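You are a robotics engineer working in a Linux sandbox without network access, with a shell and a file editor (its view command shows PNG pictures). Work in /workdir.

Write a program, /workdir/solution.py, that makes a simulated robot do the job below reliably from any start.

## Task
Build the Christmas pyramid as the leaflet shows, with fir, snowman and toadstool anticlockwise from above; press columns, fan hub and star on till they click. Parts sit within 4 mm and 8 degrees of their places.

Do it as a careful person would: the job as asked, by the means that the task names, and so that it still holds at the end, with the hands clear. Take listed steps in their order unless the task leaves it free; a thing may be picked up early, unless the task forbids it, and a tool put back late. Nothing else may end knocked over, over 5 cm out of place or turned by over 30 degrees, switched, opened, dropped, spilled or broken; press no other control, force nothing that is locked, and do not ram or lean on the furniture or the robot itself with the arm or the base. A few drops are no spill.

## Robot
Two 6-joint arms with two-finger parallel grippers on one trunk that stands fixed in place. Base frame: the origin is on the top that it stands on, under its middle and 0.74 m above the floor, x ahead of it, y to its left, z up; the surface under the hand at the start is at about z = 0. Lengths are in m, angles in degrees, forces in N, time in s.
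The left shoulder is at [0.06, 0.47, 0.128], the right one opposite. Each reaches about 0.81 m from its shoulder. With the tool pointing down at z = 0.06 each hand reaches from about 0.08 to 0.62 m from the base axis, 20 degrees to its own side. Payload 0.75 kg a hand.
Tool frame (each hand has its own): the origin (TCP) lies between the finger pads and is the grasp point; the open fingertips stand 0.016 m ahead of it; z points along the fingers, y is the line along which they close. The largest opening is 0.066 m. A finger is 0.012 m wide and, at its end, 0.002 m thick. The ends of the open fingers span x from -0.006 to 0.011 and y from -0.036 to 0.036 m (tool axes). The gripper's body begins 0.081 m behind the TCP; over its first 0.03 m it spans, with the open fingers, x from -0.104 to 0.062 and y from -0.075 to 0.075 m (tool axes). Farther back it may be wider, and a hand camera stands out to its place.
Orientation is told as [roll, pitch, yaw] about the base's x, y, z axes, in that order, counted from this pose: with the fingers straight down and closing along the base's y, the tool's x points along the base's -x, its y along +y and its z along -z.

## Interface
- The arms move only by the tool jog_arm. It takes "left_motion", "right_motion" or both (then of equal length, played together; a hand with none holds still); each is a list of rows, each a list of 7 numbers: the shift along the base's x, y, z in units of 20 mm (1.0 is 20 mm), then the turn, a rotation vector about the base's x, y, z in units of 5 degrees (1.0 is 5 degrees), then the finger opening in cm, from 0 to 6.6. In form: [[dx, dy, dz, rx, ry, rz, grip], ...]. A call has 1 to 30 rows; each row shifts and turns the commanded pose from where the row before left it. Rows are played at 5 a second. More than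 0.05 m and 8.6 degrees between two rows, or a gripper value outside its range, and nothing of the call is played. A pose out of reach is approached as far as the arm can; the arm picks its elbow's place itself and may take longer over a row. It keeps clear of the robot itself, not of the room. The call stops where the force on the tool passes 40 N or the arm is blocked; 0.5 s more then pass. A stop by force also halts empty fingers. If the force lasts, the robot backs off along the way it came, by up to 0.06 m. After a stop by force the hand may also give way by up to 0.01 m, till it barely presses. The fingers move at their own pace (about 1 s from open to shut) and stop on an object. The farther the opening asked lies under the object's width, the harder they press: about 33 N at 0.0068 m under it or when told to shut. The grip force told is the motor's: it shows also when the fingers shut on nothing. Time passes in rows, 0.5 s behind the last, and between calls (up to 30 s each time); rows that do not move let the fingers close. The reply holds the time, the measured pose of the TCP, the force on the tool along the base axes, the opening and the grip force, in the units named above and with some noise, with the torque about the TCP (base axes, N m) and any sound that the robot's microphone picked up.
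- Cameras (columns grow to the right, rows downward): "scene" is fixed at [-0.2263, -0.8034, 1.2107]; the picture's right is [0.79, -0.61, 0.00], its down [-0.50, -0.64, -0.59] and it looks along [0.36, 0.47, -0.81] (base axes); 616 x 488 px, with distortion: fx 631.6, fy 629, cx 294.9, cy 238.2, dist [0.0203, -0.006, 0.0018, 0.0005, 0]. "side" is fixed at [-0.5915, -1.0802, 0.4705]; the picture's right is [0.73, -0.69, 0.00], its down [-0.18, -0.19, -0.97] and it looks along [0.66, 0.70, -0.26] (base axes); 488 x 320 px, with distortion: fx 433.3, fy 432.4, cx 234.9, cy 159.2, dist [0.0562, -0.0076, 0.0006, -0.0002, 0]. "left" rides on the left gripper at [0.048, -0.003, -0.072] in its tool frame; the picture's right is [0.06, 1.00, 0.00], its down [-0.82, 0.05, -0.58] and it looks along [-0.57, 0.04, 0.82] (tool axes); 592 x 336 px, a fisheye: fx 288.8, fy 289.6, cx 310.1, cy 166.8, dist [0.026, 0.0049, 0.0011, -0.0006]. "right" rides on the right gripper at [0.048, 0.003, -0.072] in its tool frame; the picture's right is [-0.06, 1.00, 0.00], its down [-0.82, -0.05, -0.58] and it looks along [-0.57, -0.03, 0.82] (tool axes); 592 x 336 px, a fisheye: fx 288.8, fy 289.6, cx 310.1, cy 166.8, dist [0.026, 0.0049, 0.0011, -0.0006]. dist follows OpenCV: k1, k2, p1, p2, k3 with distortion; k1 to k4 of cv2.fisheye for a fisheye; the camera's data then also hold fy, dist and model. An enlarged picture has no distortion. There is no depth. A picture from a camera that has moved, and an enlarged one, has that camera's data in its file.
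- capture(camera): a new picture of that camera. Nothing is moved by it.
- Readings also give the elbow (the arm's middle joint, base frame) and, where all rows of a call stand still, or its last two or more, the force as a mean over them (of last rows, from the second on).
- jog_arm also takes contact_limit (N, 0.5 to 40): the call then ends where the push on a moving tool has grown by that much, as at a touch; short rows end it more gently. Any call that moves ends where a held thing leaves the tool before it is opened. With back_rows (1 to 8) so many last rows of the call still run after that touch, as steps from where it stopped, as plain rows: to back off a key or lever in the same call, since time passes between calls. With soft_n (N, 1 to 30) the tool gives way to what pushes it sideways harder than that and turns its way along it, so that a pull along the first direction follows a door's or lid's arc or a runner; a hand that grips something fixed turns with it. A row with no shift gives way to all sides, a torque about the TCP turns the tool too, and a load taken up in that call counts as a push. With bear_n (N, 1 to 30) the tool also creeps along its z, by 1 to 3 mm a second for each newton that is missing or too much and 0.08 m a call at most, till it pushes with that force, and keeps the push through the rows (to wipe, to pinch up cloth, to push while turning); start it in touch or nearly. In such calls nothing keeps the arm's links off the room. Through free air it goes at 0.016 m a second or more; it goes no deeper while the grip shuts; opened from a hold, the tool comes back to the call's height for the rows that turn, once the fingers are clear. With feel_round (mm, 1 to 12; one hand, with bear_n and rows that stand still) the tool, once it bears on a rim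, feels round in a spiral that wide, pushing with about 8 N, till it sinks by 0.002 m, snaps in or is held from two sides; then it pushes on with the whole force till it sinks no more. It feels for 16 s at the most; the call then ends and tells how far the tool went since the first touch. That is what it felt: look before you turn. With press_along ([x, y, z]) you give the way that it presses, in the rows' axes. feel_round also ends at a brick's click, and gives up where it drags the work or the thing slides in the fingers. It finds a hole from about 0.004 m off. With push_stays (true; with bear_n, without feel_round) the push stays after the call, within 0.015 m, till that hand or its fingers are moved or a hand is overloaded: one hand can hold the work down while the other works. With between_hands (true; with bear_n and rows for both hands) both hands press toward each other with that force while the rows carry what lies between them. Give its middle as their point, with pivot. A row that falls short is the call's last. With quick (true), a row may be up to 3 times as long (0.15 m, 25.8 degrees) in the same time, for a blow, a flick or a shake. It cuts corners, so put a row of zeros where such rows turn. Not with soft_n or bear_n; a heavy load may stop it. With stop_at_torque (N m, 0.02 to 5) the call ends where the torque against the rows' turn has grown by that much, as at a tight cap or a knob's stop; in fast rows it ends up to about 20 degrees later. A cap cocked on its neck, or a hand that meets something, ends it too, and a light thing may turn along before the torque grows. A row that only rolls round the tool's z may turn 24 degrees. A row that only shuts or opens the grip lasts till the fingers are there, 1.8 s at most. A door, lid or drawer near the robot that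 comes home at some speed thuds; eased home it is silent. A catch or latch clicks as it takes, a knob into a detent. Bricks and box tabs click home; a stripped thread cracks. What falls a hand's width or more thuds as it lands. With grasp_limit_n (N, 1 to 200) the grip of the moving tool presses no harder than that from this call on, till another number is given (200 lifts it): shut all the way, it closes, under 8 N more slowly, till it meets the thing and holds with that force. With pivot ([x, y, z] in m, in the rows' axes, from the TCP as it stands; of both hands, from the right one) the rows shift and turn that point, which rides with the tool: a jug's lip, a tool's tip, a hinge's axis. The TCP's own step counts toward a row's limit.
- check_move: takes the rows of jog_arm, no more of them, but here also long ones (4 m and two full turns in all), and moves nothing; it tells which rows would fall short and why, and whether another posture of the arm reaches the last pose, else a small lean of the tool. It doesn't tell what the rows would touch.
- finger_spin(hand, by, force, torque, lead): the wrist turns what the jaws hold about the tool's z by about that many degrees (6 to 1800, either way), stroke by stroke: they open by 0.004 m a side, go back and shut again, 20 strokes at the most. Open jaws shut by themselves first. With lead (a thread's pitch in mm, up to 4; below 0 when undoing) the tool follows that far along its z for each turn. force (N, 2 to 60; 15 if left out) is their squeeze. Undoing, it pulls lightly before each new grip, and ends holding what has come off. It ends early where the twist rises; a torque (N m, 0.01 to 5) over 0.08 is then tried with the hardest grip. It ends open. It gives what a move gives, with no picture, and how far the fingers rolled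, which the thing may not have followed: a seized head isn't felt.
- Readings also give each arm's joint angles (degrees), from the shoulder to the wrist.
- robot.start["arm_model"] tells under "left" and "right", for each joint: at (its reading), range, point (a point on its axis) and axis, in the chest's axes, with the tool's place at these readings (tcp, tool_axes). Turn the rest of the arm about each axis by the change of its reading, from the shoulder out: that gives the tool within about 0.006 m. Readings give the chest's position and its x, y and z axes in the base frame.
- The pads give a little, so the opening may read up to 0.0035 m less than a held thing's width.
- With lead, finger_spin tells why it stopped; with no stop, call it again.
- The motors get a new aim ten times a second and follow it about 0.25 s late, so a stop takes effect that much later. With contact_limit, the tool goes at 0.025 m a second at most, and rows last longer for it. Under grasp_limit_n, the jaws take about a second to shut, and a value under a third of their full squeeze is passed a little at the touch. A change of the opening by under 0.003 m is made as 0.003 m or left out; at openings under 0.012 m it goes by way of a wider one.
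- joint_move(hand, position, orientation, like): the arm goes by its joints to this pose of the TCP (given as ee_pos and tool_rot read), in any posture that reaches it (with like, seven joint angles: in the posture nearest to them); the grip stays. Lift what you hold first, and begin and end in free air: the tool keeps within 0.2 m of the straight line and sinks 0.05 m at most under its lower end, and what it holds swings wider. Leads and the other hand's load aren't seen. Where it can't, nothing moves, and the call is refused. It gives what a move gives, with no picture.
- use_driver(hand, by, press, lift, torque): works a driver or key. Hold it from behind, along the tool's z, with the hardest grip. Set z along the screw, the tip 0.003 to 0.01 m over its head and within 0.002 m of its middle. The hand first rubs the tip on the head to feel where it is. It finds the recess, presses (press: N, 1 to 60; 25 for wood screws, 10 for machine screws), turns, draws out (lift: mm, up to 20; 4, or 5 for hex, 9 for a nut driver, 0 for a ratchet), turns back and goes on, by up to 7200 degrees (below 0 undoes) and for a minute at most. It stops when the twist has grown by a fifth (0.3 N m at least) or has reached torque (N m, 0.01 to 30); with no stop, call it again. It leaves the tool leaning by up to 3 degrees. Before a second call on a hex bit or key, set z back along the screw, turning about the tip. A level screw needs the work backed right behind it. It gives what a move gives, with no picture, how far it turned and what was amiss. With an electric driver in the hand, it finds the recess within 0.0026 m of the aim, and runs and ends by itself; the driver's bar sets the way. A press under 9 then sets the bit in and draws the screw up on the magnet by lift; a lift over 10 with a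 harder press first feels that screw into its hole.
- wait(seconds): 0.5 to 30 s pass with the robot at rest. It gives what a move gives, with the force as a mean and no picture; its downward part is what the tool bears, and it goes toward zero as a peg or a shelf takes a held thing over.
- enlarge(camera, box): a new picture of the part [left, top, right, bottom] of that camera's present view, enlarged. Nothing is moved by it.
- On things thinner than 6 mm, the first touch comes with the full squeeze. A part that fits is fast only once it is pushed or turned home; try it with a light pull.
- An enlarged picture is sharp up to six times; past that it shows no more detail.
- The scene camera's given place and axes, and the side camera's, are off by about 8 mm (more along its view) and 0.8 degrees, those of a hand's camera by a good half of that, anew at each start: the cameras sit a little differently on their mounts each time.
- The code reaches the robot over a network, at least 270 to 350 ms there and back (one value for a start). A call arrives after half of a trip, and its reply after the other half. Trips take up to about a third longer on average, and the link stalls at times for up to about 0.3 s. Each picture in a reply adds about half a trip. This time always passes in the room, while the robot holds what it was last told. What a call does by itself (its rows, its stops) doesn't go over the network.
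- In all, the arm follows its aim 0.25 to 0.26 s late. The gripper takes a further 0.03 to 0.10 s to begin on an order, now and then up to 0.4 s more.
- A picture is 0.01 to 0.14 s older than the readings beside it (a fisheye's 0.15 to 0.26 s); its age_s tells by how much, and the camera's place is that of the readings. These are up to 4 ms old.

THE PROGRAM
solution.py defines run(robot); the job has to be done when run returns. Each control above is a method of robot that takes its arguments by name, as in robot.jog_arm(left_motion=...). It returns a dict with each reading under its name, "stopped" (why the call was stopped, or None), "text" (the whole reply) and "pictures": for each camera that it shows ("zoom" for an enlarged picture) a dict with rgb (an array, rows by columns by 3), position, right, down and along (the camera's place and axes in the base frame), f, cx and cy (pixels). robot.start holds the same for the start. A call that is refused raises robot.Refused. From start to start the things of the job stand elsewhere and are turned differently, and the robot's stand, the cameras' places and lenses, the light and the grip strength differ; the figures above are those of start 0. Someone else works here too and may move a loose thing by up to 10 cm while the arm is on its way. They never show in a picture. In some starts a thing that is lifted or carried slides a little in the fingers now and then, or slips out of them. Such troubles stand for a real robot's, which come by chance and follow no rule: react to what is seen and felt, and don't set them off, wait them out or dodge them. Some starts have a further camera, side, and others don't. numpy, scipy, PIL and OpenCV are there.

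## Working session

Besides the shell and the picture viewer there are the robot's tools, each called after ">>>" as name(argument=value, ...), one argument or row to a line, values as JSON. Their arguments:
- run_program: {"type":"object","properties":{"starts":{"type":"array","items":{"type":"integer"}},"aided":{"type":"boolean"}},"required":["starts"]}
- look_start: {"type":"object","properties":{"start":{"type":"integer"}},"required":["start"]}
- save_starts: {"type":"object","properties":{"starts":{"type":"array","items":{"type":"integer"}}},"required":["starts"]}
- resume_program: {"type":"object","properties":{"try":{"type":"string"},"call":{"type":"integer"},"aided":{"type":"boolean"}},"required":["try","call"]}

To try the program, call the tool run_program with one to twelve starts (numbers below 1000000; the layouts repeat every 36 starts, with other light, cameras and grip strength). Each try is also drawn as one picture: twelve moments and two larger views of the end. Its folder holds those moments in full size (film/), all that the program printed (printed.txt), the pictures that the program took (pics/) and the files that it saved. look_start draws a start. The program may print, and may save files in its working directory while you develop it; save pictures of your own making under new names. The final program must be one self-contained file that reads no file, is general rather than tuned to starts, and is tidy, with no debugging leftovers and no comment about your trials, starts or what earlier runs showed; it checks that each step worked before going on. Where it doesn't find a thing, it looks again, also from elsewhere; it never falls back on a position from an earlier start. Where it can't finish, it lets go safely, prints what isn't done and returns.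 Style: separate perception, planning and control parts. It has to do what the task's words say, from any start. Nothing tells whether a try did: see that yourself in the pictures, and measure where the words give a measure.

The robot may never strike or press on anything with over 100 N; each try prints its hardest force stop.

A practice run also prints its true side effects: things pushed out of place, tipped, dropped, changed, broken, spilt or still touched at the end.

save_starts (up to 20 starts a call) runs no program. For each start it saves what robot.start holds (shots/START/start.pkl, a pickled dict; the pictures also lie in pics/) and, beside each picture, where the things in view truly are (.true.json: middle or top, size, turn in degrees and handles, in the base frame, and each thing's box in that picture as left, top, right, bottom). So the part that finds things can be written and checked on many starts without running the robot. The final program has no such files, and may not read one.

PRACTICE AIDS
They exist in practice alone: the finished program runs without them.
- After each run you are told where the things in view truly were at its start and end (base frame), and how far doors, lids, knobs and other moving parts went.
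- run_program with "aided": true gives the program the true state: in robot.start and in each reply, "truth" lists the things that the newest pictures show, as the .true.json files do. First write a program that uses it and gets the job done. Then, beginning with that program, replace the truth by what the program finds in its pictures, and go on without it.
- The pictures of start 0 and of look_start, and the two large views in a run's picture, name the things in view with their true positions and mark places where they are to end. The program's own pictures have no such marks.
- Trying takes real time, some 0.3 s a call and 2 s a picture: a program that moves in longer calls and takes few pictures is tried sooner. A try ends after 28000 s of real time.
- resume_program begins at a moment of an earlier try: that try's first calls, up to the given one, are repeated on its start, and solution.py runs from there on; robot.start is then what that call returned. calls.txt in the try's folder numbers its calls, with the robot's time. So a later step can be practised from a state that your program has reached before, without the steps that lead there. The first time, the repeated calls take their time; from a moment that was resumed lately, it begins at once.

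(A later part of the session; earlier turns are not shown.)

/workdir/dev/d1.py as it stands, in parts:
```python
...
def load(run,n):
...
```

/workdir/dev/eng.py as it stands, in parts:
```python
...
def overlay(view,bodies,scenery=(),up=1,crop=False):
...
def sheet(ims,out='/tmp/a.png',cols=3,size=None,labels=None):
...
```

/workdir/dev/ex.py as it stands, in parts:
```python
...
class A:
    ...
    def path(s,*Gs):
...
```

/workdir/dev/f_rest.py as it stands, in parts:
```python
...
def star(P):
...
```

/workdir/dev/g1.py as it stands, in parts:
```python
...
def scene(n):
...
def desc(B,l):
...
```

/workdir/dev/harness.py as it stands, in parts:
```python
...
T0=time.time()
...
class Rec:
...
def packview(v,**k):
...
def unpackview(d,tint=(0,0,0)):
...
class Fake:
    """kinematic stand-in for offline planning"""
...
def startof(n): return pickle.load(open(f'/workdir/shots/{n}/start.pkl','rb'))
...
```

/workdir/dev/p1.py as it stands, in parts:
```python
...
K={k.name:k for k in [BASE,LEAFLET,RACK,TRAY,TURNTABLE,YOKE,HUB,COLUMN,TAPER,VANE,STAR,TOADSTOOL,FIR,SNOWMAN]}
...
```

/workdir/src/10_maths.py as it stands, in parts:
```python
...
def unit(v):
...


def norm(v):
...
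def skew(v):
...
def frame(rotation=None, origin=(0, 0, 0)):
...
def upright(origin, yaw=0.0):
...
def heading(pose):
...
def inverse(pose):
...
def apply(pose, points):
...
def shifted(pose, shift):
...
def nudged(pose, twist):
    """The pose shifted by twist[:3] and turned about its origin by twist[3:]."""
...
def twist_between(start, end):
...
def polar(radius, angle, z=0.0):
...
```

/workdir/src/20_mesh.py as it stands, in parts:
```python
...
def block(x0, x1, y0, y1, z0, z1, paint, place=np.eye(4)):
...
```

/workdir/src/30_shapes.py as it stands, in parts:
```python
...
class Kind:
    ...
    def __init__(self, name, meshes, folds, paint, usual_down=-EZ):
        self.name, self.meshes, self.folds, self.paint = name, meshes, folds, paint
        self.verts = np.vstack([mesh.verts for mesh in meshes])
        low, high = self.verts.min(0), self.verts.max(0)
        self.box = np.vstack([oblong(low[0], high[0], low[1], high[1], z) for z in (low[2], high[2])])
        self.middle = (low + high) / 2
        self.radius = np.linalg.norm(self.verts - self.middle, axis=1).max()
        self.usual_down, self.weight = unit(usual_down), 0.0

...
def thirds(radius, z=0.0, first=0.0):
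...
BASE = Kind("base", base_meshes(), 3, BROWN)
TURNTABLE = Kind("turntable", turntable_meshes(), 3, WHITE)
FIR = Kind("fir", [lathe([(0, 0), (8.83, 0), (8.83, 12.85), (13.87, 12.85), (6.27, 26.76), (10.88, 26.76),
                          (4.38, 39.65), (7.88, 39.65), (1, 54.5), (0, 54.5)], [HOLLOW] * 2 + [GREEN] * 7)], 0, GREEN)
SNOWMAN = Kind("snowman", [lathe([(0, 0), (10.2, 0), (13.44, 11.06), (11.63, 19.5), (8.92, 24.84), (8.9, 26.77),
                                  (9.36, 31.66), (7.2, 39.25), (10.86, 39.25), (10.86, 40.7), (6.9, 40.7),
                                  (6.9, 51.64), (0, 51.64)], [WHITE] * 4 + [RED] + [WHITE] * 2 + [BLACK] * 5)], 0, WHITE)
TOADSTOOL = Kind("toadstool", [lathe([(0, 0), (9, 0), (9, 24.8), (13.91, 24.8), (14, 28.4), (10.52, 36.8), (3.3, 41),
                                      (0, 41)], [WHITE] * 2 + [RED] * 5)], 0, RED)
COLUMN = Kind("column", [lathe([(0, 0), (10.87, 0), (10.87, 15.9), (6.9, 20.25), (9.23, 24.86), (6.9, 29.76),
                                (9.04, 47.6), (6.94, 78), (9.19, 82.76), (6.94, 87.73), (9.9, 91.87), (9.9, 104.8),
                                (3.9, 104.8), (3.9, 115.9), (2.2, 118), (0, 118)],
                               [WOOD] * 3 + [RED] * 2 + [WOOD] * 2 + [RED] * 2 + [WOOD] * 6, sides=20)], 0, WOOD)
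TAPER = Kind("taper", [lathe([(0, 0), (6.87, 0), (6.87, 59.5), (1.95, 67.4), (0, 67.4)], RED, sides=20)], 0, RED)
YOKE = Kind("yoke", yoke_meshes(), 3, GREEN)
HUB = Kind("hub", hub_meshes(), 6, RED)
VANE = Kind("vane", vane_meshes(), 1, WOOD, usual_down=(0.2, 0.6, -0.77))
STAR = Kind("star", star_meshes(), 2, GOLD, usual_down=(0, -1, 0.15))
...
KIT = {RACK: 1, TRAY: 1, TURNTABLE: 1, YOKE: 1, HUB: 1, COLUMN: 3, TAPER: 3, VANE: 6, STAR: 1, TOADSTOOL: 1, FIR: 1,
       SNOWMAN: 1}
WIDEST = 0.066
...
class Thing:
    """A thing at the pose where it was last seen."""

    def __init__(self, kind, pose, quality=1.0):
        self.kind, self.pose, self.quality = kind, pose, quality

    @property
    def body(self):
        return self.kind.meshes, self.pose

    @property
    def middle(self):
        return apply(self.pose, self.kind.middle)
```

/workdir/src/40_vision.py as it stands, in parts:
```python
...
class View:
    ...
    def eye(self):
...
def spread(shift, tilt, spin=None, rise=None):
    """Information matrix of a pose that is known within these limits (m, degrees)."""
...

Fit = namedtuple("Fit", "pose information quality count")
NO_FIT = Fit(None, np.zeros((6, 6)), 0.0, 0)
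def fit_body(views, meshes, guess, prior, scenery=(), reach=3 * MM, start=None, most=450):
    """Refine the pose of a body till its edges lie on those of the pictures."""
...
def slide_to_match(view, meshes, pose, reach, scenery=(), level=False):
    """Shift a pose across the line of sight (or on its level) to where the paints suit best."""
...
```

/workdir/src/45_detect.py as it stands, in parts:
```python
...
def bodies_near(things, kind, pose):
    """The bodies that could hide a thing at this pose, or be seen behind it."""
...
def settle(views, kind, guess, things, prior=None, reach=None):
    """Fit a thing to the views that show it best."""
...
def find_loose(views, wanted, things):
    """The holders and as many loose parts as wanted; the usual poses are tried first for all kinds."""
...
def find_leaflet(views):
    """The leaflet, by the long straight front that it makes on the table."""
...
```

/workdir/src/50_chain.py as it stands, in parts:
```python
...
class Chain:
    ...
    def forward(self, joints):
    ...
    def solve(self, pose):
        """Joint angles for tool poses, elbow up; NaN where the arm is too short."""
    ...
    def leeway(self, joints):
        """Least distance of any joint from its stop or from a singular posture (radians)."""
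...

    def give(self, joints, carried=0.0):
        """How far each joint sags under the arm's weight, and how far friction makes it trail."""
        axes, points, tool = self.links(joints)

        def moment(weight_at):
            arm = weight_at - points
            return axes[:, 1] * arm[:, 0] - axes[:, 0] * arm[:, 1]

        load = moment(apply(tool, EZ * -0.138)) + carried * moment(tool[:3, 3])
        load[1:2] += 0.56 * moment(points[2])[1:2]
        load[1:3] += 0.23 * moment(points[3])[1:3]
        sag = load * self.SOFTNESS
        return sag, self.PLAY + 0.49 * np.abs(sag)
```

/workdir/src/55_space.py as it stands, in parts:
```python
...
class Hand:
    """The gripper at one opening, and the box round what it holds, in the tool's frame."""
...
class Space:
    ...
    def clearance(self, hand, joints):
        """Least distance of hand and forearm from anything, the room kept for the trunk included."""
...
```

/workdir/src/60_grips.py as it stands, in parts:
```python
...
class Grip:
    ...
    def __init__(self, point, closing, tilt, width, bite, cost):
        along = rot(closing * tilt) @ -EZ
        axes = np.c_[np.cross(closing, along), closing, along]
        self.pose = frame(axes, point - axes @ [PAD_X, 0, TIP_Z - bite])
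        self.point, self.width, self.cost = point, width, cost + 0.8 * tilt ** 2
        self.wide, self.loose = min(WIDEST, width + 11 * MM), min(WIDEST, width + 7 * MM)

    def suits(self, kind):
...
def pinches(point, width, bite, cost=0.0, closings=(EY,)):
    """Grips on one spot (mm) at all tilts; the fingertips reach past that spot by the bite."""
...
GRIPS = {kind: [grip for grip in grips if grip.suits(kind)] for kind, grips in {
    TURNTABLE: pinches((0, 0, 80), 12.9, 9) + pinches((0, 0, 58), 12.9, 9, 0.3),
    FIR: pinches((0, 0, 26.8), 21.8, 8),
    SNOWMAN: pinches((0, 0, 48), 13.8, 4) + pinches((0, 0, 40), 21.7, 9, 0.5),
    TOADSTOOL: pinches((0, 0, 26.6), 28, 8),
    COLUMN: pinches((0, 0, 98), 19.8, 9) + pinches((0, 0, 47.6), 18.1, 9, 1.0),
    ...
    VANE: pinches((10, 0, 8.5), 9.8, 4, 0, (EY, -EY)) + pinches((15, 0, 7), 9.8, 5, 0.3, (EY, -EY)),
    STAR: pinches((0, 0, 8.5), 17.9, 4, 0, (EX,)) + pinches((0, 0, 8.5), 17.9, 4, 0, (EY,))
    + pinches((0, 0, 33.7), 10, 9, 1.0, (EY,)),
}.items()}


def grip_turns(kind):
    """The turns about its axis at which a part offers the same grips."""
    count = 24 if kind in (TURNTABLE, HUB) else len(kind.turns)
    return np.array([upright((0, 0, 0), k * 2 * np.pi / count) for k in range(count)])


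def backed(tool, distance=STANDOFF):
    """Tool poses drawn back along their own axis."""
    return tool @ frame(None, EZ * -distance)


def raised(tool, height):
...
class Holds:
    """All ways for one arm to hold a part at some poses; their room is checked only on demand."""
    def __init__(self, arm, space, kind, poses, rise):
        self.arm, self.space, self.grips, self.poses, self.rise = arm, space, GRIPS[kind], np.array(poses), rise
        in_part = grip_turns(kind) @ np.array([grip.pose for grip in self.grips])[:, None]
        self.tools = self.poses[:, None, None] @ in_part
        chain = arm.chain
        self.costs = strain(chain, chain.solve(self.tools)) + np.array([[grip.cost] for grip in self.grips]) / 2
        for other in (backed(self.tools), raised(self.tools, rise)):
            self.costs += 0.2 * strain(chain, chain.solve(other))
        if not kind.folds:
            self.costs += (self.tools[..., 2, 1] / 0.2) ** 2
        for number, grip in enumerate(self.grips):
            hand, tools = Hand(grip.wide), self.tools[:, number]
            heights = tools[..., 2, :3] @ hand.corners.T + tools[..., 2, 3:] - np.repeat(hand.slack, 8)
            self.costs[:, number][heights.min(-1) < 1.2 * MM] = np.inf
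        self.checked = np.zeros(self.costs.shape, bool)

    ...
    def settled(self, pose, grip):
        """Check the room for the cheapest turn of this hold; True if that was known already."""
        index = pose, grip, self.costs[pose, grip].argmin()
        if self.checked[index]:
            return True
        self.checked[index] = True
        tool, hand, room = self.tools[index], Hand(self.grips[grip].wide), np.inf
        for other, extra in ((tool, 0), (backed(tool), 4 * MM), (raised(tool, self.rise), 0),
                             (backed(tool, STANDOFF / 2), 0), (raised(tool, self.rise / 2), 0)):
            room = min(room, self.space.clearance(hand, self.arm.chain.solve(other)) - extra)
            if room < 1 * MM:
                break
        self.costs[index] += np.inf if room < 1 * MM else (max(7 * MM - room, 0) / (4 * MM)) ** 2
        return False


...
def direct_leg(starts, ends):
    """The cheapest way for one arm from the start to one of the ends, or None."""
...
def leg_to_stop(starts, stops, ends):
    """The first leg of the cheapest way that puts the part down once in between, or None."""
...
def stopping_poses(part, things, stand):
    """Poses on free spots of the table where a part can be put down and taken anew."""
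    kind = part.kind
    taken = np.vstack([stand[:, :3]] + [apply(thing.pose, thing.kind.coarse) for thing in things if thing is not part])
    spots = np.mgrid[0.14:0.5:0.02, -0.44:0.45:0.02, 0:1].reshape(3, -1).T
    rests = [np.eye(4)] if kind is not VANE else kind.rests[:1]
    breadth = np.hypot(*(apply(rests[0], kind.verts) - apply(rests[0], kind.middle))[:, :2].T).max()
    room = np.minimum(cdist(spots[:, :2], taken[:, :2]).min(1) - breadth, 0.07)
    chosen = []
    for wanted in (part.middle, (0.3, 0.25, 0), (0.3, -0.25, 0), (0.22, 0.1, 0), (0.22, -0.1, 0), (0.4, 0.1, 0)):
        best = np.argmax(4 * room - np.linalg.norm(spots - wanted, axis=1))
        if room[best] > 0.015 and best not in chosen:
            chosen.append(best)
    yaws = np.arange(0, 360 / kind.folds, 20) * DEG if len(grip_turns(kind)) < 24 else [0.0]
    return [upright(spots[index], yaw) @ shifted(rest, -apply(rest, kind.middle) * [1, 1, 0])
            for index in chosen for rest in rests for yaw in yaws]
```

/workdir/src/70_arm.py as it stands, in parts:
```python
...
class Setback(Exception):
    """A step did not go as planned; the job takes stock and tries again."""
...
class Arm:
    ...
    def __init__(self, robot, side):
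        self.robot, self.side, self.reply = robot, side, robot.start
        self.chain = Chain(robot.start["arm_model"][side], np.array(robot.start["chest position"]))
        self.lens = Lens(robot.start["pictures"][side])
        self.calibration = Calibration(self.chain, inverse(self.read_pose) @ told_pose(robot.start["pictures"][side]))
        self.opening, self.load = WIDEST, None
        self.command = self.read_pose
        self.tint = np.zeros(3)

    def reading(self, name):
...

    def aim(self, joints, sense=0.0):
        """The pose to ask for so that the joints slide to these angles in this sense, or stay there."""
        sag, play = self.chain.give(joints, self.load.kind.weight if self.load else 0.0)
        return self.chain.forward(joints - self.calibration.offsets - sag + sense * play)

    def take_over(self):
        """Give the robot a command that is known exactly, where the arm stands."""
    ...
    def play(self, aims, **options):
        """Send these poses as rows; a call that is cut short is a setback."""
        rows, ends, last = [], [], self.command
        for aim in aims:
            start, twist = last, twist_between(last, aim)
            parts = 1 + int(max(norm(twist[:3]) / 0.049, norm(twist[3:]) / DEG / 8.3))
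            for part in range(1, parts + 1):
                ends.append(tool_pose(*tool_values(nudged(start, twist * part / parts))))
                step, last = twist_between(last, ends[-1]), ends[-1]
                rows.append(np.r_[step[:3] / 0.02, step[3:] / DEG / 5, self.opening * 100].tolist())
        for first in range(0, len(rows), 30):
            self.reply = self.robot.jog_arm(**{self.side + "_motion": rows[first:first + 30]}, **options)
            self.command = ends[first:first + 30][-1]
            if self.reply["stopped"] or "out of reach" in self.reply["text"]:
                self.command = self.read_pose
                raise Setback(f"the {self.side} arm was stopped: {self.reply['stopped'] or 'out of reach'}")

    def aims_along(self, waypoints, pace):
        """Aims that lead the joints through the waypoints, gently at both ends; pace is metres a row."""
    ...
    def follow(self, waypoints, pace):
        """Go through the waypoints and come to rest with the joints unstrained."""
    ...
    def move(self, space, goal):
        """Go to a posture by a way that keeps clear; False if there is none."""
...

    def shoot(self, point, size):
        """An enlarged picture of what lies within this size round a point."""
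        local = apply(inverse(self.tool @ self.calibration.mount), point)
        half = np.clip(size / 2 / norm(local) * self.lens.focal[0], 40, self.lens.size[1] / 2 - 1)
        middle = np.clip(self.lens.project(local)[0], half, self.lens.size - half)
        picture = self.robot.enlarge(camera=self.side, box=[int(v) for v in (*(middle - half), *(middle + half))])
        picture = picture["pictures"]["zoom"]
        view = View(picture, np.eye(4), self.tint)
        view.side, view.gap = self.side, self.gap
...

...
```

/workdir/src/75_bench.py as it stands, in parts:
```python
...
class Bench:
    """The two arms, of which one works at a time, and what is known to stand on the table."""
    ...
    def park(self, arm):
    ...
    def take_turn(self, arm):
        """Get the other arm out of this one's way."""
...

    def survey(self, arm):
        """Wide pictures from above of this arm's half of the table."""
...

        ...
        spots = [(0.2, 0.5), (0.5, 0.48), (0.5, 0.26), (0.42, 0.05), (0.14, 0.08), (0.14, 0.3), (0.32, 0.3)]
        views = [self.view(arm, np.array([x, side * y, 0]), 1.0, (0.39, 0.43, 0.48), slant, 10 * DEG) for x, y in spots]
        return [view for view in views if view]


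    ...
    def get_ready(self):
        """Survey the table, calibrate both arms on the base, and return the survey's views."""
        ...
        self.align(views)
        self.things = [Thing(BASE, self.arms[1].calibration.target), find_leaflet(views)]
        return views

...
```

```bash
cd /workdir; cat > dev/ed.py <<'E'
def sub(f,a,b):
    f='/workdir/src/'+f; s=open(f).read(); assert s.count(a)==1,(f,a,s.count(a)); open(f,'w').write(s.replace(a,b))
def between(f,a,b,new):
    f='/workdir/src/'+f; s=open(f).read(); i=s.index(a); j=s.index(b,i) if b else len(s); open(f,'w').write(s[:i]+new+s[j:])
E
cd dev; python3 - <<'E'
from ed import *
sub('30_shapes.py','''    """A thing at the pose where it was last seen."""

    def __init__(self, kind, pose, quality=1.0):
        self.kind, self.pose, self.quality = kind, pose, quality
''','''    """A thing at the pose where it was last seen, and the parts that have been fitted to it."""

    def __init__(self, kind, pose, quality=1.0):
        self.kind, self.pose, self.quality, self.fitted = kind, pose, quality, []

    def move_to(self, pose):
        for part in self.fitted:
            part.move_to(pose @ inverse(self.pose) @ part.pose)
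        self.pose = pose

    @property
    def family(self):
        return [self] + [member for part in self.fitted for member in part.family]
''')
sub('30_shapes.py','''        self.usual_down, self.weight = unit(usual_down), 0.0''','''        self.usual_down = unit(usual_down)''')
sub('40_vision.py','''Fit = namedtuple(''','''def spread_about(pose, pivot, shifts, turns):
    """The same for limits that hold along and about the axes of another frame."""
    axes = pivot[:3, :3].T
    rates = np.block([[axes, -axes @ skew(pivot[:3, 3] - pose[:3, 3])], [np.zeros((3, 3)), axes]])
    return rates.T @ np.diag(np.r_[shifts, np.multiply(turns, DEG)] ** -2.0) @ rates


Fit = namedtuple(''')
sub('50_chain.py','''    def give(self, joints, carried=0.0):
        """How far each joint sags under the arm's weight, and how far friction makes it trail."""''','''    def line(self, start, end):
        """Postures that take the tool straight from one pose to another."""
        twist = twist_between(start, end)
        shares = np.linspace(0, 1, 2 + int(norm(twist[:3]) / 0.015))
        return self.solve(np.array([nudged(start, twist * share) for share in shares]))

    def give(self, joints, push=0.0):
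        """How far each joint yields to the arm's weight and to a downward push (N), and to friction."""''')
sub('50_chain.py',"+ carried * moment(tool[:3, 3])","- push / self.HAND_WEIGHT * moment(apply(tool, EZ * 0.009))")
sub('50_chain.py',"    PLAY =","    HAND_WEIGHT = 10.0\n    PLAY =")
between('60_grips.py','    STAR: pinches','}.items()}','''    STAR: pinches((0, 0, 8.5), 17.9, 4, 0, (EX, EY)) + pinches((0, 0, 18.5), 22.2, 5, 0.5, (EX,))
    + pinches((0, 0, 33.7), 10, 9, 1.0),
''')
between('60_grips.py','def grip_turns','def backed','''def turns_about_z(angles):
    return np.array([upright((0, 0, 0), angle) for angle in angles])


''')
sub('60_grips.py','''        self.arm, self.space, self.grips, self.poses, self.rise = arm, space, GRIPS[kind], np.array(poses), rise
        in_part = grip_turns(kind) @ np.array([grip.pose for grip in self.grips])[:, None]
        self.tools = self.poses[:, None, None] @ in_part
        chain = arm.chain
''','''        self.arm, self.space, self.rise, chain = arm, space, rise, arm.chain
        spins = turns_about_z(np.arange(0, 360 / kind.folds, 15) * DEG if kind in (TURNTABLE, HUB) else [0])
        self.grips = GRIPS[kind] * len(spins)
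        in_part = np.array([spin @ grip.pose for spin in spins for grip in GRIPS[kind]])
        self.tools = np.array(poses)[:, None, None] @ turns_about_z(kind.turns) @ in_part[:, None]
''')
sub('60_grips.py','''        self.wide, self.loose = min(WIDEST, width + 11 * MM), min(WIDEST, width + 7 * MM)
''','''        self.wide = min(WIDEST, width + 11 * MM)
        self.hand = Hand(self.wide)
''')
sub('60_grips.py',"hand, tools = Hand(grip.wide), self.tools[:, number]","hand, tools = grip.hand, self.tools[:, number]")
sub('60_grips.py',"Hand(self.grips[grip].wide)","self.grips[grip].hand")
between('60_grips.py',"    rests = [np.eye(4)] if","    room = np.min",'''    rests = {VANE: VANE.rests[:1], STAR: [STAR.rests[0], np.eye(4)]}.get(kind, [np.eye(4)])
    breadth = np.hypot(*(apply(rests[0], kind.verts) - apply(rests[0], kind.middle))[:, :2].T).max()
''')
between('60_grips.py',"    yaws = np.arange",None,'''    yaws = np.arange(0, 360, 20) * DEG if kind in (VANE, STAR) else np.arange(0, 120, 20) * DEG if kind.folds else [0.0]
    return [upright(spots[index], yaw) @ shifted(rest, -apply(rest, kind.middle) * [1, 1, 0])
            for index in chosen for rest in rests for yaw in yaws]

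''')
sub('70_arm.py','''    def aim(self, joints, sense=0.0):
        """The pose to ask for so that the joints slide to these angles in this sense, or stay there."""
        sag, play = self.chain.give(joints, self.load.kind.weight if self.load else 0.0)''','''    def aim(self, joints, sense=0.0, push=0.0):
        """The pose to ask for so that the joints slide to these angles in this sense, or stay there."""
        sag, play = self.chain.give(joints, push)''')
sub('70_arm.py','''            self.command = ends[first:first + 30][-1]
''','''            self.command = ends[first:first + 30][-1]
            self.clicked |= "click" in self.reply["text"]
''')
sub('70_arm.py',"self.opening, self.load = WIDEST, None","self.opening, self.load, self.clicked = WIDEST, None, False")
sub('70_arm.py','''    def shoot(self, point, size):''','''    def set_fingers(self, opening):
        self.opening = opening
        self.play([self.command])

    def glide(self, goal, pace):
        """Take the tool straight to a pose."""
        way = self.chain.line(self.tool, goal)
        if np.isnan(way).any():
            raise Setback(f"the {self.side} arm is too short")
        self.follow(way, pace)

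    def land(self, way, point, tolerance, tries, pace):
        """Run along a way till a point of the tool ends close enough to its aim; returns the miss."""
        bias, goal = np.zeros(6), self.chain.forward(way[-1])
        for attempt in range(tries):
            back, _ = self.aims_along([self.joints, way[0] - bias], 2 * pace)
            aims, end = self.aims_along(way - bias, pace)
            self.play(back + aims + [aims[-1], self.aim(end)])
            miss = apply(self.tool, point) - apply(goal, point)
            trace(f"land {miss * 1e3} j{(self.joints - way[-1]) / DEG}", 2)  # dev
            if norm(miss / tolerance) < 1 + 0.15 * attempt:
                break
            bias += (self.joints - way[-1]) / (1.2 + 0.6 * attempt)
        return miss

    def bear(self, push):
        """Press straight down with about this force (N) for a moment, then ease off."""
        joints = self.joints
        sense = np.clip((self.chain.solve(raised(self.tool, -MM)) - joints) / (0.05 * DEG), -1, 1)
        self.play([self.aim(joints, sense, push * share) for share in (0.3, 0.6, 0.85, 1, 1)])

    def ease(self):
        self.play([self.aim(self.joints)])

    def shoot(self, point, size=1.0):''')
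sub('75_bench.py',"""        self.things = [Thing(BASE, self.arms[1].calibration.target), find_leaflet(views)]
        return views""","""        self.things, self.floor = [Thing(BASE, self.arms[1].calibration.target), find_leaflet(views)], 0.0
        return views""")
sub('75_bench.py',"self.view(arm, np.array([x, side * y, 0]), 1.0,","self.view(arm, np.array([x, side * y, 0]), 1.0,")
E
cat > ../src/80_handling.py <<'E'
# ----------------------------------------------------------------------------
# Control: taking a part up, and fitting it
# ----------------------------------------------------------------------------

LIFT = 0.03
HOVER = 2 * MM


class Lost(Setback):
    """A thing is not where it was thought to be."""


def keep_sliding(space, hand, way):
    """The way with its start set aside a little, so that no joint stands still and sticks on it."""
    moves = way[0] - way[-1]
    lacking = np.maximum(0.55 * DEG - np.abs(moves), 0) * np.where(moves < 0, -1, 1)
    choices = [lacking, lacking * [-1, 1, 1, 1, 1, 1]]
    aside = max(choices, key=lambda aside: space.clearance(hand, way[0] + aside))
    return way + np.linspace(1, 0, len(way))[:, None] * aside


def spun_to_suit(goal, kind, held, tool):
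    """The goal pose of a held part, turned as its symmetry allows to keep the tool near this pose."""
    turn = heading(inverse(goal) @ tool @ held)
    step = 2 * np.pi / kind.folds if kind in (YOKE, VANE) else 1e-6
    return goal @ upright((0, 0, 0), np.round(turn / step) * step)


class Handling:
    """One arm bringing one part along a planned leg."""

    def __init__(self, bench, part, leg):
        self.bench, self.part, self.leg, self.arm, self.kind = bench, part, leg, leg.arm, part.kind
        self.in_part = inverse(part.pose) @ leg.pick

    def others(self):
        return [thing for thing in self.bench.things if thing is not self.part]

    def see_part(self, views, guess, prior, reach):
        """Fit the part near a guess; where that fails, slide the guess over the last picture first."""
        scenery = bodies_near(self.others(), self.kind, guess)
        fit = fit_body(views, self.kind.meshes, guess, prior, scenery, reach)
        if fit.quality < 0.65:
            start, _ = slide_to_match(views[-1], self.kind.meshes, guess, 4 * reach, scenery)
            other = fit_body(views, self.kind.meshes, start, prior / 4, scenery, reach)
            fit = other if other.quality > fit.quality + 0.05 else fit
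        trace(f"see {self.kind.name} q{fit.quality:.2f} n{fit.count} {fit.count and twist_between(guess, fit.pose) / TW}", 1, views[-1], self.kind, fit.pose if fit.count else guess, scenery)  # dev
        if fit.quality < 0.42:
            raise Lost(f"the {self.kind.name} is not where it was")
        return fit.pose

    def go_to(self, tool):
        joints = self.arm.chain.solve(tool)
        if self.arm.chain.leeway(joints) < 0 or not self.arm.move(self.bench.space(self.arm), joints):
            raise Setback(f"the {self.arm.side} arm finds no way with the {self.kind.name}")

    def straddle(self):
        """Look at the part from close by and put the open fingers round it."""
        arm, part, grip = self.arm, self.part, self.leg.grip
        self.bench.take_turn(arm)
        arm.opening = grip.wide
        self.go_to(backed(self.leg.pick))
        spot = apply(part.pose, grip.point)
        views = [arm.shoot(spot)]
        part.move_to(self.see_part(views, part.pose, spread(4 * MM, 2.5, 6, 1.2 * MM), 5 * MM))
        space = self.bench.space(arm, part.family, [spot])
        pad = apply(inverse(grip.pose), grip.point)
        for _ in range(2):
            tool = part.pose @ self.in_part
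            way = arm.chain.line(backed(tool), tool)
            if norm(tool[:3, 3] - self.leg.pick[:3, 3]) > 0.015 or arm.chain.leeway(way).min() < 0:
                raise Setback(f"the {self.kind.name} has been moved")
            arm.land(keep_sliding(space, grip.hand, way), pad, np.array([2, 2, 1.5]) * MM, 3, 0.009)
            views = views[:1] + [arm.shoot(spot)]
            part.move_to(self.see_part(views, part.pose, spread(3 * MM, 2.5, 4), 3 * MM))
            miss = apply(inverse(arm.tool) @ part.pose, grip.point) - pad
            trace(f"pad miss {miss * 1e3}", 1)  # dev
            if norm(miss) < 3.5 * MM:
                return miss
        raise Setback(f"the fingers do not get round the {self.kind.name}")

    def take(self):
        arm, part = self.arm, self.part
        miss = self.straddle()
        held = shifted(inverse(arm.tool) @ part.pose, -EY * miss[1])
        arm.set_fingers(max(0.0, self.leg.grip.width - 8 * MM))
        self.check_hold()
        self.bench.things.remove(part)
        arm.load = Thing(self.kind, held)
        arm.glide(raised(arm.tool, LIFT), 0.008)
        self.check_hold()

    def check_hold(self):
        trace(f"gap {self.arm.gap * 1e3:.1f} of {self.leg.grip.width * 1e3:.1f} force {self.arm.reading('finger_force')}", 2)  # dev
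        if not -5 * MM < self.arm.gap - self.leg.grip.width < 3 * MM:
            raise Lost(f"the {self.kind.name} is not between the fingers")

    def see_in_hand(self, point):
        """Take a picture, and from it learn how the part sits between the fingers."""
        view = self.arm.shoot(point)
        guess = view.tool @ self.arm.load.pose
        prior = spread_about(guess, backed(view.tool, -0.009), np.array([1.2, 0.6, 1.2]) * MM, (2, 4, 3))
        self.arm.load.pose = inverse(view.tool) @ self.see_part([view], guess, prior, 4 * MM)
        return view

    def tool_for(self, goal):
        held = self.arm.load.pose
        return spun_to_suit(goal, self.kind, held, self.leg.place) @ inverse(held)

    def let_go(self):
        arm = self.arm
        arm.ease()
        self.part.pose = arm.tool @ arm.load.pose
        self.bench.things.append(self.part)
        arm.load = None
        arm.set_fingers(self.leg.grip.wide)
        arm.glide(backed(arm.tool), 0.012)

    def put_down(self, goal):
        """Stand or lay the part on the table."""
        self.go_to(raised(self.leg.place, LIFT))
        self.see_in_hand(goal[:3, 3])
        self.arm.glide(raised(self.tool_for(goal), -1 * MM), 0.005)
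        self.let_go()

    def height_over(self, goal):
        return (self.arm.tool @ self.arm.load.pose)[2, 3] - goal[2, 3]

    def fit(self, seat):
        """Set the part on or into its seat, and press it home if it clicks."""
        arm, grip = self.arm, self.leg.grip
        self.go_to(raised(self.leg.place, seat.rise))
        arm.clicked = False
        for attempt in range(5):
            self.check_hold()
            view = self.see_in_hand(seat.pose[:3, 3])
            self.bench.confirm(seat.holder.part, view, (self.kind.meshes, view.tool @ arm.load.pose))
            aside = polar(1.3 * MM, attempt * 120 * DEG) if attempt > 1 else np.zeros(3)
            tool = shifted(self.tool_for(seat.pose), aside)
            hover = raised(tool, seat.depth + HOVER)
            way = arm.chain.line(raised(hover, 0.013), hover)
            if arm.chain.leeway(way).min() < 0:
                raise Setback(f"the {self.kind.name} sits badly in the fingers")
            space = self.bench.space(arm, focus=[tool[:3, 3]])
            tip = apply(arm.load.pose, EZ * self.kind.verts[:, 2].min())
            miss = arm.land(keep_sliding(space, Hand(grip.width), way), tip, np.array([0.55, 0.55, 1.6]) * MM, 6, 0.004)
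            if self.sink(seat, tool):
                break
            arm.glide(raised(tool, seat.rise), 0.008)
        else:
            raise Setback(f"the {self.kind.name} does not go into its place")
        if seat.clicks:
            self.press(seat)
        self.let_go()

    def sink(self, seat, tool):
        """Lower the part in short steps for as long as it follows; True if it got well in."""
        for left in np.r_[np.arange(seat.depth - 4.5 * MM, 2 * MM, -6 * MM), -1 * MM]:
            self.arm.glide(raised(tool, left), 0.003)
            height = self.height_over(seat.pose)
            trace(f"sink to {left * 1e3:.1f}: at {height * 1e3:.1f} off {((self.arm.tool @ self.arm.load.pose) - seat.pose)[:2, 3] * 1e3} F{self.arm.reading('ft_force')} {sounds(self.arm)}", 1)  # dev
            if height > left + 3 * MM:
                self.arm.bear(5)
                height = self.height_over(seat.pose)
                trace(f" bear: at {height * 1e3:.1f} F{self.arm.reading('ft_force')} {sounds(self.arm)}", 1)  # dev
                if height > left + 3 * MM:
                    return height < seat.snug
        return True

    def press(self, seat):
        for push in (10, 16, 22, 28):
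            if self.arm.clicked:
                break
            self.arm.bear(push)
            trace(f" press {push}: at {self.height_over(seat.pose) * 1e3:.1f} off {((self.arm.tool @ self.arm.load.pose) - seat.pose)[:2, 3] * 1e3} F{self.arm.reading('ft_force')} {sounds(self.arm)}", 1)  # dev

E
cat > ../src/90_job.py <<'E'
# ----------------------------------------------------------------------------
# The job
# ----------------------------------------------------------------------------

class Seat:
    """A place for a part on a holder: how deep the two engage, and how deep a part goes unpressed."""

    def __init__(self, kind, holder, place, depth, clicks=False, yaw=0.0):
        self.kind, self.holder, self.offset = kind, holder, upright(np.array(place) * MM, yaw)
        self.depth, self.clicks, self.part = depth * MM, clicks, None
        self.snug = self.depth - 4 * MM if clicks else 3 * MM
        self.rise = self.depth + 0.022

    @property
    def pose(self):
        return self.holder.part.pose @ self.offset


def leaflet_steps(base):
    """The seats of each step of the leaflet, from the turntable to the star."""
    ground = Seat(BASE, None, (0, 0, 0), 0)
    ground.part = base
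    turntable = Seat(TURNTABLE, ground, (0, 0, 28.1), 17)
    hub = Seat(HUB, turntable, (0, 0, 121), 14, clicks=True)
    return [[turntable],
            [Seat(kind, turntable, at, 10) for kind, at in zip((FIR, SNOWMAN, TOADSTOOL), thirds(34, 7.2))],
            [Seat(COLUMN, ground, at, 12.5, clicks=True) for at in thirds(68.5, 24.3)],
            [Seat(TAPER, ground, at, 12.8) for at in thirds(83.41, 27.2, 60 * DEG)],
            [Seat(YOKE, ground, (0, 0, 129.1), 34)],
            [hub],
            [Seat(VANE, hub, polar(19.3, k * 60 * DEG, 21), 16, yaw=k * 60 * DEG) for k in range(6)],
            [Seat(STAR, hub, (0, 0, 21), 9.8, clicks=True)]]


class Job:
    """Works through the leaflet, and takes stock after every setback."""

    def __init__(self, robot):
        self.bench = Bench(robot)
        self.steps = None

    @property
    def base(self):
        return self.bench.things[0]

    def loose(self, kind):
        return [thing for thing in self.bench.things if thing.kind is kind and thing not in self.base.family]

    def prepare(self):
        views = self.bench.get_ready()
        self.bench.things += find_loose(views, KIT, self.bench.things)
        self.steps = leaflet_steps(self.base)

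    def goals(self, seat):
        """The poses in which a part may be set on a seat."""
        pose = seat.pose
        if seat.kind in (TURNTABLE, HUB):
            towards = self.bench.arms[seat.kind is TURNTABLE].chain.shoulder - pose[:3, 3]
            return [upright(pose[:3, 3], np.arctan2(towards[1], towards[0]))]
        return list(pose @ turns_about_z(np.arange(12) * 15 * DEG if seat.kind is STAR else [0]))

    def holds(self, kind, poses, rise, without=(), close=True):
        focus = [apply(pose, GRIPS[kind][0].point) for pose in poses] if close else ()
        return [Holds(arm, self.bench.space(arm, without, focus), kind, poses, rise) for arm in self.bench.arms]

    def plan(self, seats):
        """The best next leg: its part, and either its seat or the pose of a stop on the table."""
        kind = seats[0].kind
        goals = [(seat, pose) for seat in seats for pose in self.goals(seat)]
        ends = self.holds(kind, [pose for _, pose in goals], seats[0].rise)
        starts = {part: self.holds(kind, [part.pose], LIFT, [part]) for part in self.loose(kind)}
        plans = []
        for part, start in starts.items():
            leg = direct_leg(start, ends)
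            plans += [(leg.cost, part, leg, goals[leg.goal][0], None)] if leg else []
        for part, start in starts.items():
            if min([plan[0] for plan in plans], default=np.inf) > 9:
                poses = stopping_poses(part, self.bench.things, self.bench.stand)
                leg = leg_to_stop(start, self.holds(kind, poses, LIFT, [part], close=False), ends)
                plans += [(leg.cost + 5, part, leg, None, poses[leg.goal])] if leg else []
        return min(plans, key=lambda plan: plan[0], default=None)

    def advance(self, seats):
        """Bring one part to one of these seats, or nearer to it."""
        bench = self.bench
        if seats[0].kind is not VANE:
            seats = [max(seats, key=lambda seat: norm(seat.pose[:3, 3] - bench.arms[1].chain.shoulder))]
        plan = self.plan(seats)
        if plan is None:
            raise Lost(f"no {seats[0].kind.name} can be brought to its place")
        _, part, leg, seat, stop = plan
        trace(f"== {part.kind.name} {desc(leg)} {'stop' if stop is not None else ''} at {part.pose[:3, 3]}", 0)  # dev
        handling = Handling(bench, part, leg)
        handling.take()
        if seat is None:
            handling.put_down(stop)
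            return
        handling.fit(seat)
        self.inspect(leg.arm, part, seat)

    def inspect(self, arm, part, seat):
        """Look whether a part sits in its seat, and where its holder now stands."""
        bench, holder = self.bench, seat.holder.part
        goal = spun_to_suit(seat.pose, part.kind, np.eye(4), part.pose)
        part.pose = goal
        views = []
        for _ in range(2):
            views.append(bench.look_at(arm, part, views))
            bench.confirm(holder, views[-1])
            goal = spun_to_suit(seat.pose, part.kind, np.eye(4), part.pose)
            prior = spread(0.5 * MM, 4, 6, 5 * MM)
            fit = settle(views, part.kind, goal, [thing for thing in bench.things if thing is not part], prior, 5 * MM)
            off = twist_between(goal, fit.pose) if fit.count else np.ones(6)
            trace(f"inspect q{fit.quality:.2f} n{fit.count} {off / TW}", 0, views[-1], part.kind, fit.pose if fit.count else goal, [])  # dev
            if fit.quality > 0.45 and norm(off[:3]) < 2.5 * MM and norm(off[3:5]) < 5 * DEG:
                break
        part.pose, seat.part = fit.pose, part
        holder.fitted.append(part)

    def run(self):
        if self.steps is None:
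            self.prepare()
        for step in self.steps:
            for _ in range(3 * len(step) + 3):
                seats = [seat for seat in step if seat.part is None]
                if seats:
                    checkpoint(self)  # dev
                    self.advance(seats)
        for arm in self.bench.arms:
            self.bench.park(arm)
E
python3 - <<'E'
from ed import *
sub('75_bench.py','''    def survey(self, arm):''','''    def look_at(self, arm, thing, earlier=()):
        """A slanting picture of a thing, from another side than the earlier ones."""
        def dislike(_, sights):
            cost = 50 * np.abs(np.arccos(-unit(sights)[:, 2]) - 48 * DEG)
            for view in earlier:
                cost += 80 * np.maximum(unit(sights) @ unit(thing.middle - view.eye) - 0.6, 0)
            return cost

        view = self.view(arm, thing.middle, 0.26, (0.2, 0.24, 0.29), dislike, subject=thing)
        if view is None:
            raise Setback(f"the {arm.side} arm finds no view of the {thing.kind.name}")
        return view

    def confirm(self, thing, view, *bodies):
        """Correct the pose of a part of the pyramid by a picture; False if it does not show there."""
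        scenery = bodies_near([other for other in self.things if other is not thing], thing.kind, thing.pose)
        prior = spread(0.8 * MM, 0.3, 1 if thing.kind is BASE else 4, 0.5 * MM)
        fit = fit_body([view], thing.kind.meshes, thing.pose, prior, scenery + list(bodies), 4 * MM)
        trace(f"confirm {thing.kind.name} q{fit.quality:.2f} n{fit.count} {fit.count and twist_between(thing.pose, fit.pose) / TW}", 1, view, thing.kind, fit.pose if fit.count else thing.pose, scenery + list(bodies))  # dev
        if fit.quality > GOOD_FIT and fit.count > 40:
            thing.move_to(fit.pose)
            return True
        return False

    def survey(self, arm):''')
E
cat >> harness.py <<'E'
import io,traceback
class DEV: level=1; job=None; n=0; rb=None; base_calls=0; pics=True; stop=None; cps=0
def _trace(text,level=0,view=None,kind=None,pose=None,scenery=()):
    t=max(a.reply.get('time_s',0) for a in DEV.job.bench.arms) if DEV.job else 0
    tag=''
    if view is not None and DEV.pics:
        DEV.n+=1; tag=f' [{DEV.n}]'; pickle.dump((packview(view),kind.name,pose,text),open(f'v{DEV.n:03d}.pkl','wb'))
    line=f"{t:5.0f} {text}{tag}"; open('trace.txt','a').write(line+'\n')
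    if level<=DEV.level: print(line,flush=True)
def _desc(l):
    q=l.arm.chain.solve(l.place); t=np.arccos(-l.grip.pose[2,2])/DEG
    return f"{l.arm.side[0]} tilt{t:.0f}{'^' if l.place[2,0]>0 else 'v'} pt{(l.grip.point*1e3).round().tolist()} c{l.cost:.1f} e{q[2]/DEG:.0f}"
def _sounds(arm): return [l for l in arm.reply['text'].split('\n') if 'ound' in l or 'click' in l or 'hear' in l] or ''
def _objs():
    o={('k',v.name):v for v in vars(eng).values() if isinstance(v,Kind)}
    for k,gs in GRIPS.items(): o.update({('g',k.name,i):g for i,g in enumerate(gs)})
    return o
def dumpjob(job,f):
    ids={id(v):k for k,v in _objs().items()}; ids[id(job.bench.arms[0].robot)]=('robot',)
    class P(pickle.Pickler):
        def persistent_id(s,o): return ids.get(id(o))
    for a in job.bench.arms: a.reply={k:v for k,v in a.reply.items() if k not in('pictures','truth')}
    P(open(f,'wb')).dump(job)
def loadjob(f,robot):
    o=_objs(); o[('robot',)]=robot
    class U(pickle.Unpickler):
        def persistent_load(s,p): return o[tuple(p)]
    return U(open(f,'rb')).load()
def _checkpoint(job):
    n=DEV.base_calls+DEV.rb.n; dumpjob(job,f'cp{n}.pkl'); _trace(f'checkpoint {n}',0)
    DEV.cps+=1
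    if DEV.stop and DEV.cps>DEV.stop: raise KeyboardInterrupt('enough')
eng.trace=_trace; eng.desc=_desc; eng.sounds=_sounds; eng.checkpoint=_checkpoint; eng.TW=TW=np.r_[[MM]*3,[DEG]*3]
def devrun(robot,limit,resume=None,stop=None,level=1,patch=None):
    """resume: glob of checkpoint files; the one whose arms stand as robot.start says is used"""
    np.set_printoptions(precision=1,suppress=True,linewidth=170)
    rb=Rec(robot,limit); DEV.rb=rb; DEV.stop=stop; DEV.level=level
    try:
        if resume:
            best=None
            for f in glob.glob('/workdir/runs/'+resume):
                j=loadjob(f,rb); d=sum(norm(np.subtract(a.reading('ee_pos'),robot.start[a.side+'_ee_pos'])) for a in j.bench.arms) if 'left_ee_pos' in robot.start else 0
                if best is None or d<best[0]: best=(d,f,j)
            job=best[2]; DEV.base_calls=int(best[1].split('/cp')[1][:-4]); print('resumed',best[:2])
        else: job=Job(rb)
        DEV.job=job
        if patch: patch(job)
        job.run()
    except KeyboardInterrupt as e: print('stopped:',e)
    except Exception: print(traceback.format_exc(limit=-4)); print(rb.log[-1][2]['text'][:900] if rb.log else '')
    finally: pickle.dump(rb.log,open('log.pkl','wb')); print('calls',rb.n,'real',round(time.time()-T0))
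E
cat > v.py <<'E'
from p1 import *
# python v.py run_folder n n n ... : overlays of traced views
d=glob.glob(f'/workdir/runs/{sys.argv[1]}*')[0]; ims=[];lab=[]
for n in sys.argv[2:]:
    p,k,pose,text=pickle.load(open(f'{d}/v{int(n):03d}.pkl','rb')); v=unpackview(p); ims.append(overlay(v,[(K[k].meshes,pose)])); lab.append(n+' '+text[:34])
sheet(ims,cols=min(len(ims),3 if len(ims)!=4 else 2),size=592 if len(ims)<3 else 440,labels=lab)
E
cat > ../solution.py <<'E'
import sys; sys.path.insert(0,'/workdir/dev')
from harness import *
def run(robot): devrun(robot,900,stop=4,level=2)
E
cat > g3.py <<'E'
from g1 import *
import eng
n=int(sys.argv[1]); J=Job(Fake(startof(n))); J.bench=scene(n); J.steps=leaflet_steps(J.base)
t=time.time(); p=J.plan(J.steps[0]); print(p[0],eng.desc(p[2]),time.time()-t)
E
timeout 100 python3 g3.py 0
```

```text
0.018563265843174238 r tilt0v pt[0.0, 0.0, 80.0] c0.0 e69 0.05628657341003418
```

>>> run_program(
  starts=[0],
)

```text
start 0: the program ran to its end; ended at 177 s after 69 calls; force stops 0; side effects: none; picture: runs/020_start0/film.png
truly, at the start (base frame, m): round pyramid base middle [0.318, -0.042, 0.023], turned -90.0 degrees; spindle turntable middle [0.136, -0.144, 0.068], turned -100.0 degrees; little fir middle [0.082, -0.054, 0.028], turned 179.0 degrees; little snowman middle [0.164, -0.294, 0.026], turned -10.0 degrees; little toadstool middle [0.2, -0.526, 0.021], turned 90.0 degrees; thin taper middle [0.377, -0.455, 0.04], turned -94.0 degrees; thin taper middle [0.432, -0.459, 0.04], turned -94.0 degrees; thin taper middle [0.487, -0.462, 0.04], turned -94.0 degrees; three-armed yoke middle [0.374, -0.258, 0.006], turned -94.0 degrees; fan vane middle [0.237, 0.387, 0.008], turned -71.0 degrees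; fan vane middle [0.427, 0.34, 0.03], turned 0.0 degrees; fan vane middle [0.123, 0.239, 0.008], turned 178.0 degrees; fan vane middle [0.429, 0.236, 0.008], turned 69.0 degrees; fan vane middle [0.267, 0.268, 0.008], turned 153.0 degrees; fan vane middle [0.464, 0.425, 0.008], turned 10.0 degrees; turned column middle [0.38, -0.399, 0.078], turned -94.0 degrees
truly, at the end (base frame, m): round pyramid base middle [0.318, -0.042, 0.023], turned -90.0 degrees; spindle turntable middle [0.136, -0.144, 0.068], turned -100.0 degrees; little fir middle [0.082, -0.054, 0.028], turned 179.0 degrees; little snowman middle [0.164, -0.294, 0.026], turned -10.0 degrees; little toadstool middle [0.2, -0.526, 0.021], turned 90.0 degrees; thin taper middle [0.377, -0.455, 0.04], turned -94.0 degrees; thin taper middle [0.432, -0.459, 0.04], turned -94.0 degrees; thin taper middle [0.487, -0.462, 0.04], turned -94.0 degrees; three-armed yoke middle [0.374, -0.258, 0.006], turned -94.0 degrees; fan vane middle [0.237, 0.387, 0.008], turned -71.0 degrees; fan vane middle [0.427, 0.34, 0.03], turned 0.0 degrees; fan vane middle [0.123, 0.239, 0.008], turned 178.0 degrees; fan vane middle [0.429, 0.236, 0.008], turned 69.0 degrees; fan vane middle [0.267, 0.268, 0.008], turned 153.0 degrees; fan vane middle [0.464, 0.425, 0.008], turned 10.0 degrees; turned column middle [0.38, -0.399, 0.078], turned -94.0 degrees
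  154 checkpoint 68
  154 == turntable r tilt0v pt[0.0, 0.0, 80.0] c0.0 e69  at [ 0.1 -0.1 -0. ]
Traceback (most recent call last):
  File "/workdir/src/80_handling.py", line 54, in go_to
    if self.arm.chain.leeway(joints) < 0 or not self.arm.move(self.bench.space(self.arm), joints):
                                                ~~~~~~~~~~~~~^^^^^^^^^^^^^^^^^^^^^^^^^^^^^^^^^^^^
  File "/workdir/src/70_arm.py", line 109, in move
    self.follow(way, 0.028 if self.load else 0.04)
    ~~~~~~~~~~~^^^^^^^^^^^^^^^^^^^^^^^^^^^^^^^^^^^
  File "/workdir/src/70_arm.py", line 103, in follow
    self.play(aims + [aims[-1], self.aim(end)])
    ~~~~~~~~~^^^^^^^^^^^^^^^^^^^^^^^^^^^^^^^^^^
  File "/workdir/src/70_arm.py", line 82, in play
    raise Setback(f"the {self.side} arm was stopped: {self.reply['stopped'] or 'out of reach'}")
eng.Setback: the right arm was stopped: out of reach

time_s: 176.6
left_ee_pos: [0.3102, 0.4711, 0.3045]
left_tool_rot: [0.6, -9.6, 1.8]
left_ft_force: [0.5, -0.2, 0.3]
left_moment: [-0.01, -0.02, 0.0]
left_finger_gap: 0.066
left_finger_force: 0.0
left_joint angles: [0.6, -25.0, 0.0, 100.3, -1.0, 95.2, 2.2]
left_elbow: [-0.0129, 0.4711, 0.4249]
right_ee_pos: [0.1454, -0.1467, 0.1893]
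right_tool_rot: [1.6, -1.2, -54.9]
right_ft_force: [-1.2, -6.2, -2.4]
right_moment: [0.08, 0.06, 0.07]
right_finger_gap: 0.0238
right_finger_force: 0.0
right_joint angles: [76.4, -4.5, 0.0, 102.7, -1.9, 81.4, 131.5]
right_elbow: [0.068, -0.435, 0.4321]
right hand out of reach, approached as far as the arm can: row 10 (row 10: the arm would meet the robot's body; short by 0.015 m and 2.0 degrees)
right joints allow a turn about the tool's z of: [40.0, -300.0]
chest position: [0.0, 0.0001, 0.1279]
chest axes: [[1.0, 0.0, 0.0], [0.0, 1.0, 0.0], [0.0, 0.0, 1.0]]
calls 69 real 164
```

```bash
cd /workdir; cat > solution.py <<'E'
import sys; sys.path.insert(0,'/workdir/dev')
from harness import *
def run(robot):
    rb=Rec(robot,500); B=Bench(rb); rng=np.random.default_rng(1); out=[]
    try:
        for a in B.arms: a.take_over(); B.park(a)
        a=B.arms[1]; t0=time.time()
        for i in range(4000):
            if time.time()-t0>240 or len(out)>=700: break
            R=rot(polar(rng.uniform(0,65)*DEG,rng.uniform(0,6.28)))@rot(EZ*rng.uniform(-3.14,3.14))@TOOL_DOWN
            y=rng.uniform(-.42,.12); z=rng.choice([rng.uniform(.03,.12),rng.uniform(.03,.35)])
            s=frame(R,(.32,y,z)); e=frame(R,(-.02,y,z)); w=a.chain.line(s,e); ok=a.chain.leeway(w)>3*DEG
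            k=len(ok) if ok.all() else ok.argmin()
            if k<12: continue
            e=a.chain.forward(w[k-1]); q0=a.chain.solve(a.command)
            ps=[a.command]+[a.chain.forward(q) for q in np.linspace(q0,w[0],5)[1:]]+[e]
            g=rng.choice([2.0,6.6]); rows=[np.r_[t[:3]/.02,t[3:]/DEG/5,g].tolist() for t in (twist_between(p,q) for p,q in zip(ps,ps[1:]))]
            r=rb.check_move(right_motion=rows); out.append((s,e,g,r['text']))
        print(len(out),time.time()-t0)
        for o in out[:4]: print(o[3])
    finally: pickle.dump(out,open('probe.pkl','wb'))
E
```

```text
(no output)
```

>>> run_program(
  starts=[0],
)

```text
start 0: the program ran to its end; ended at 189 s after 552 calls; force stops 0; side effects: none; picture: runs/021_start0/film.png
truly, at the start (base frame, m): round pyramid base middle [0.318, -0.042, 0.023], turned -90.0 degrees; spindle turntable middle [0.136, -0.144, 0.068], turned -100.0 degrees; little fir middle [0.082, -0.054, 0.028], turned 179.0 degrees; little snowman middle [0.164, -0.294, 0.026], turned -10.0 degrees; little toadstool middle [0.2, -0.526, 0.021], turned 90.0 degrees; thin taper middle [0.377, -0.455, 0.04], turned -94.0 degrees; thin taper middle [0.432, -0.459, 0.04], turned -94.0 degrees; thin taper middle [0.487, -0.462, 0.04], turned -94.0 degrees; three-armed yoke middle [0.374, -0.258, 0.006], turned -94.0 degrees; fan vane middle [0.237, 0.387, 0.008], turned -71.0 degrees; fan vane middle [0.427, 0.34, 0.03], turned 0.0 degrees; fan vane middle [0.123, 0.239, 0.008], turned 178.0 degrees; fan vane middle [0.429, 0.236, 0.008], turned 69.0 degrees; fan vane middle [0.267, 0.268, 0.008], turned 153.0 degrees; fan vane middle [0.464, 0.425, 0.008], turned 10.0 degrees; turned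 column middle [0.38, -0.399, 0.078], turned -94.0 degrees
truly, at the end (base frame, m): round pyramid base middle [0.318, -0.042, 0.023], turned -90.0 degrees; spindle turntable middle [0.136, -0.144, 0.068], turned -100.0 degrees; little fir middle [0.082, -0.054, 0.028], turned 179.0 degrees; little snowman middle [0.164, -0.294, 0.026], turned -10.0 degrees; little toadstool middle [0.2, -0.526, 0.021], turned 90.0 degrees; thin taper middle [0.377, -0.455, 0.04], turned -94.0 degrees; thin taper middle [0.432, -0.459, 0.04], turned -94.0 degrees; thin taper middle [0.487, -0.462, 0.04], turned -94.0 degrees; three-armed yoke middle [0.374, -0.258, 0.006], turned -94.0 degrees; fan vane middle [0.237, 0.387, 0.008], turned -71.0 degrees; fan vane middle [0.427, 0.34, 0.03], turned 0.0 degrees; fan vane middle [0.123, 0.239, 0.008], turned 178.0 degrees; fan vane middle [0.429, 0.236, 0.008], turned 69.0 degrees; fan vane middle [0.267, 0.268, 0.008], turned 153.0 degrees; fan vane middle [0.464, 0.425, 0.008], turned 10.0 degrees; turned column middle [0.38, -0.399, 0.078], turned -94.0 degrees
548 240.34237122535706
every row is in reach
right hand would fall short: row 5 (row 5: the arm would meet the robot's body; short by 0.098 m and 0.0 degrees; no clear posture reaches the last pose from here)
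right hand would fall short: row 5 (row 5: the arm would meet the robot's body; short by 0.214 m and 0.0 degrees; no clear posture reaches the last pose from here)
right hand would fall short: row 5 (row 5: the arm would meet the robot's body; short by 0.037 m and 0.0 degrees; no clear posture reaches the last pose from here)
```

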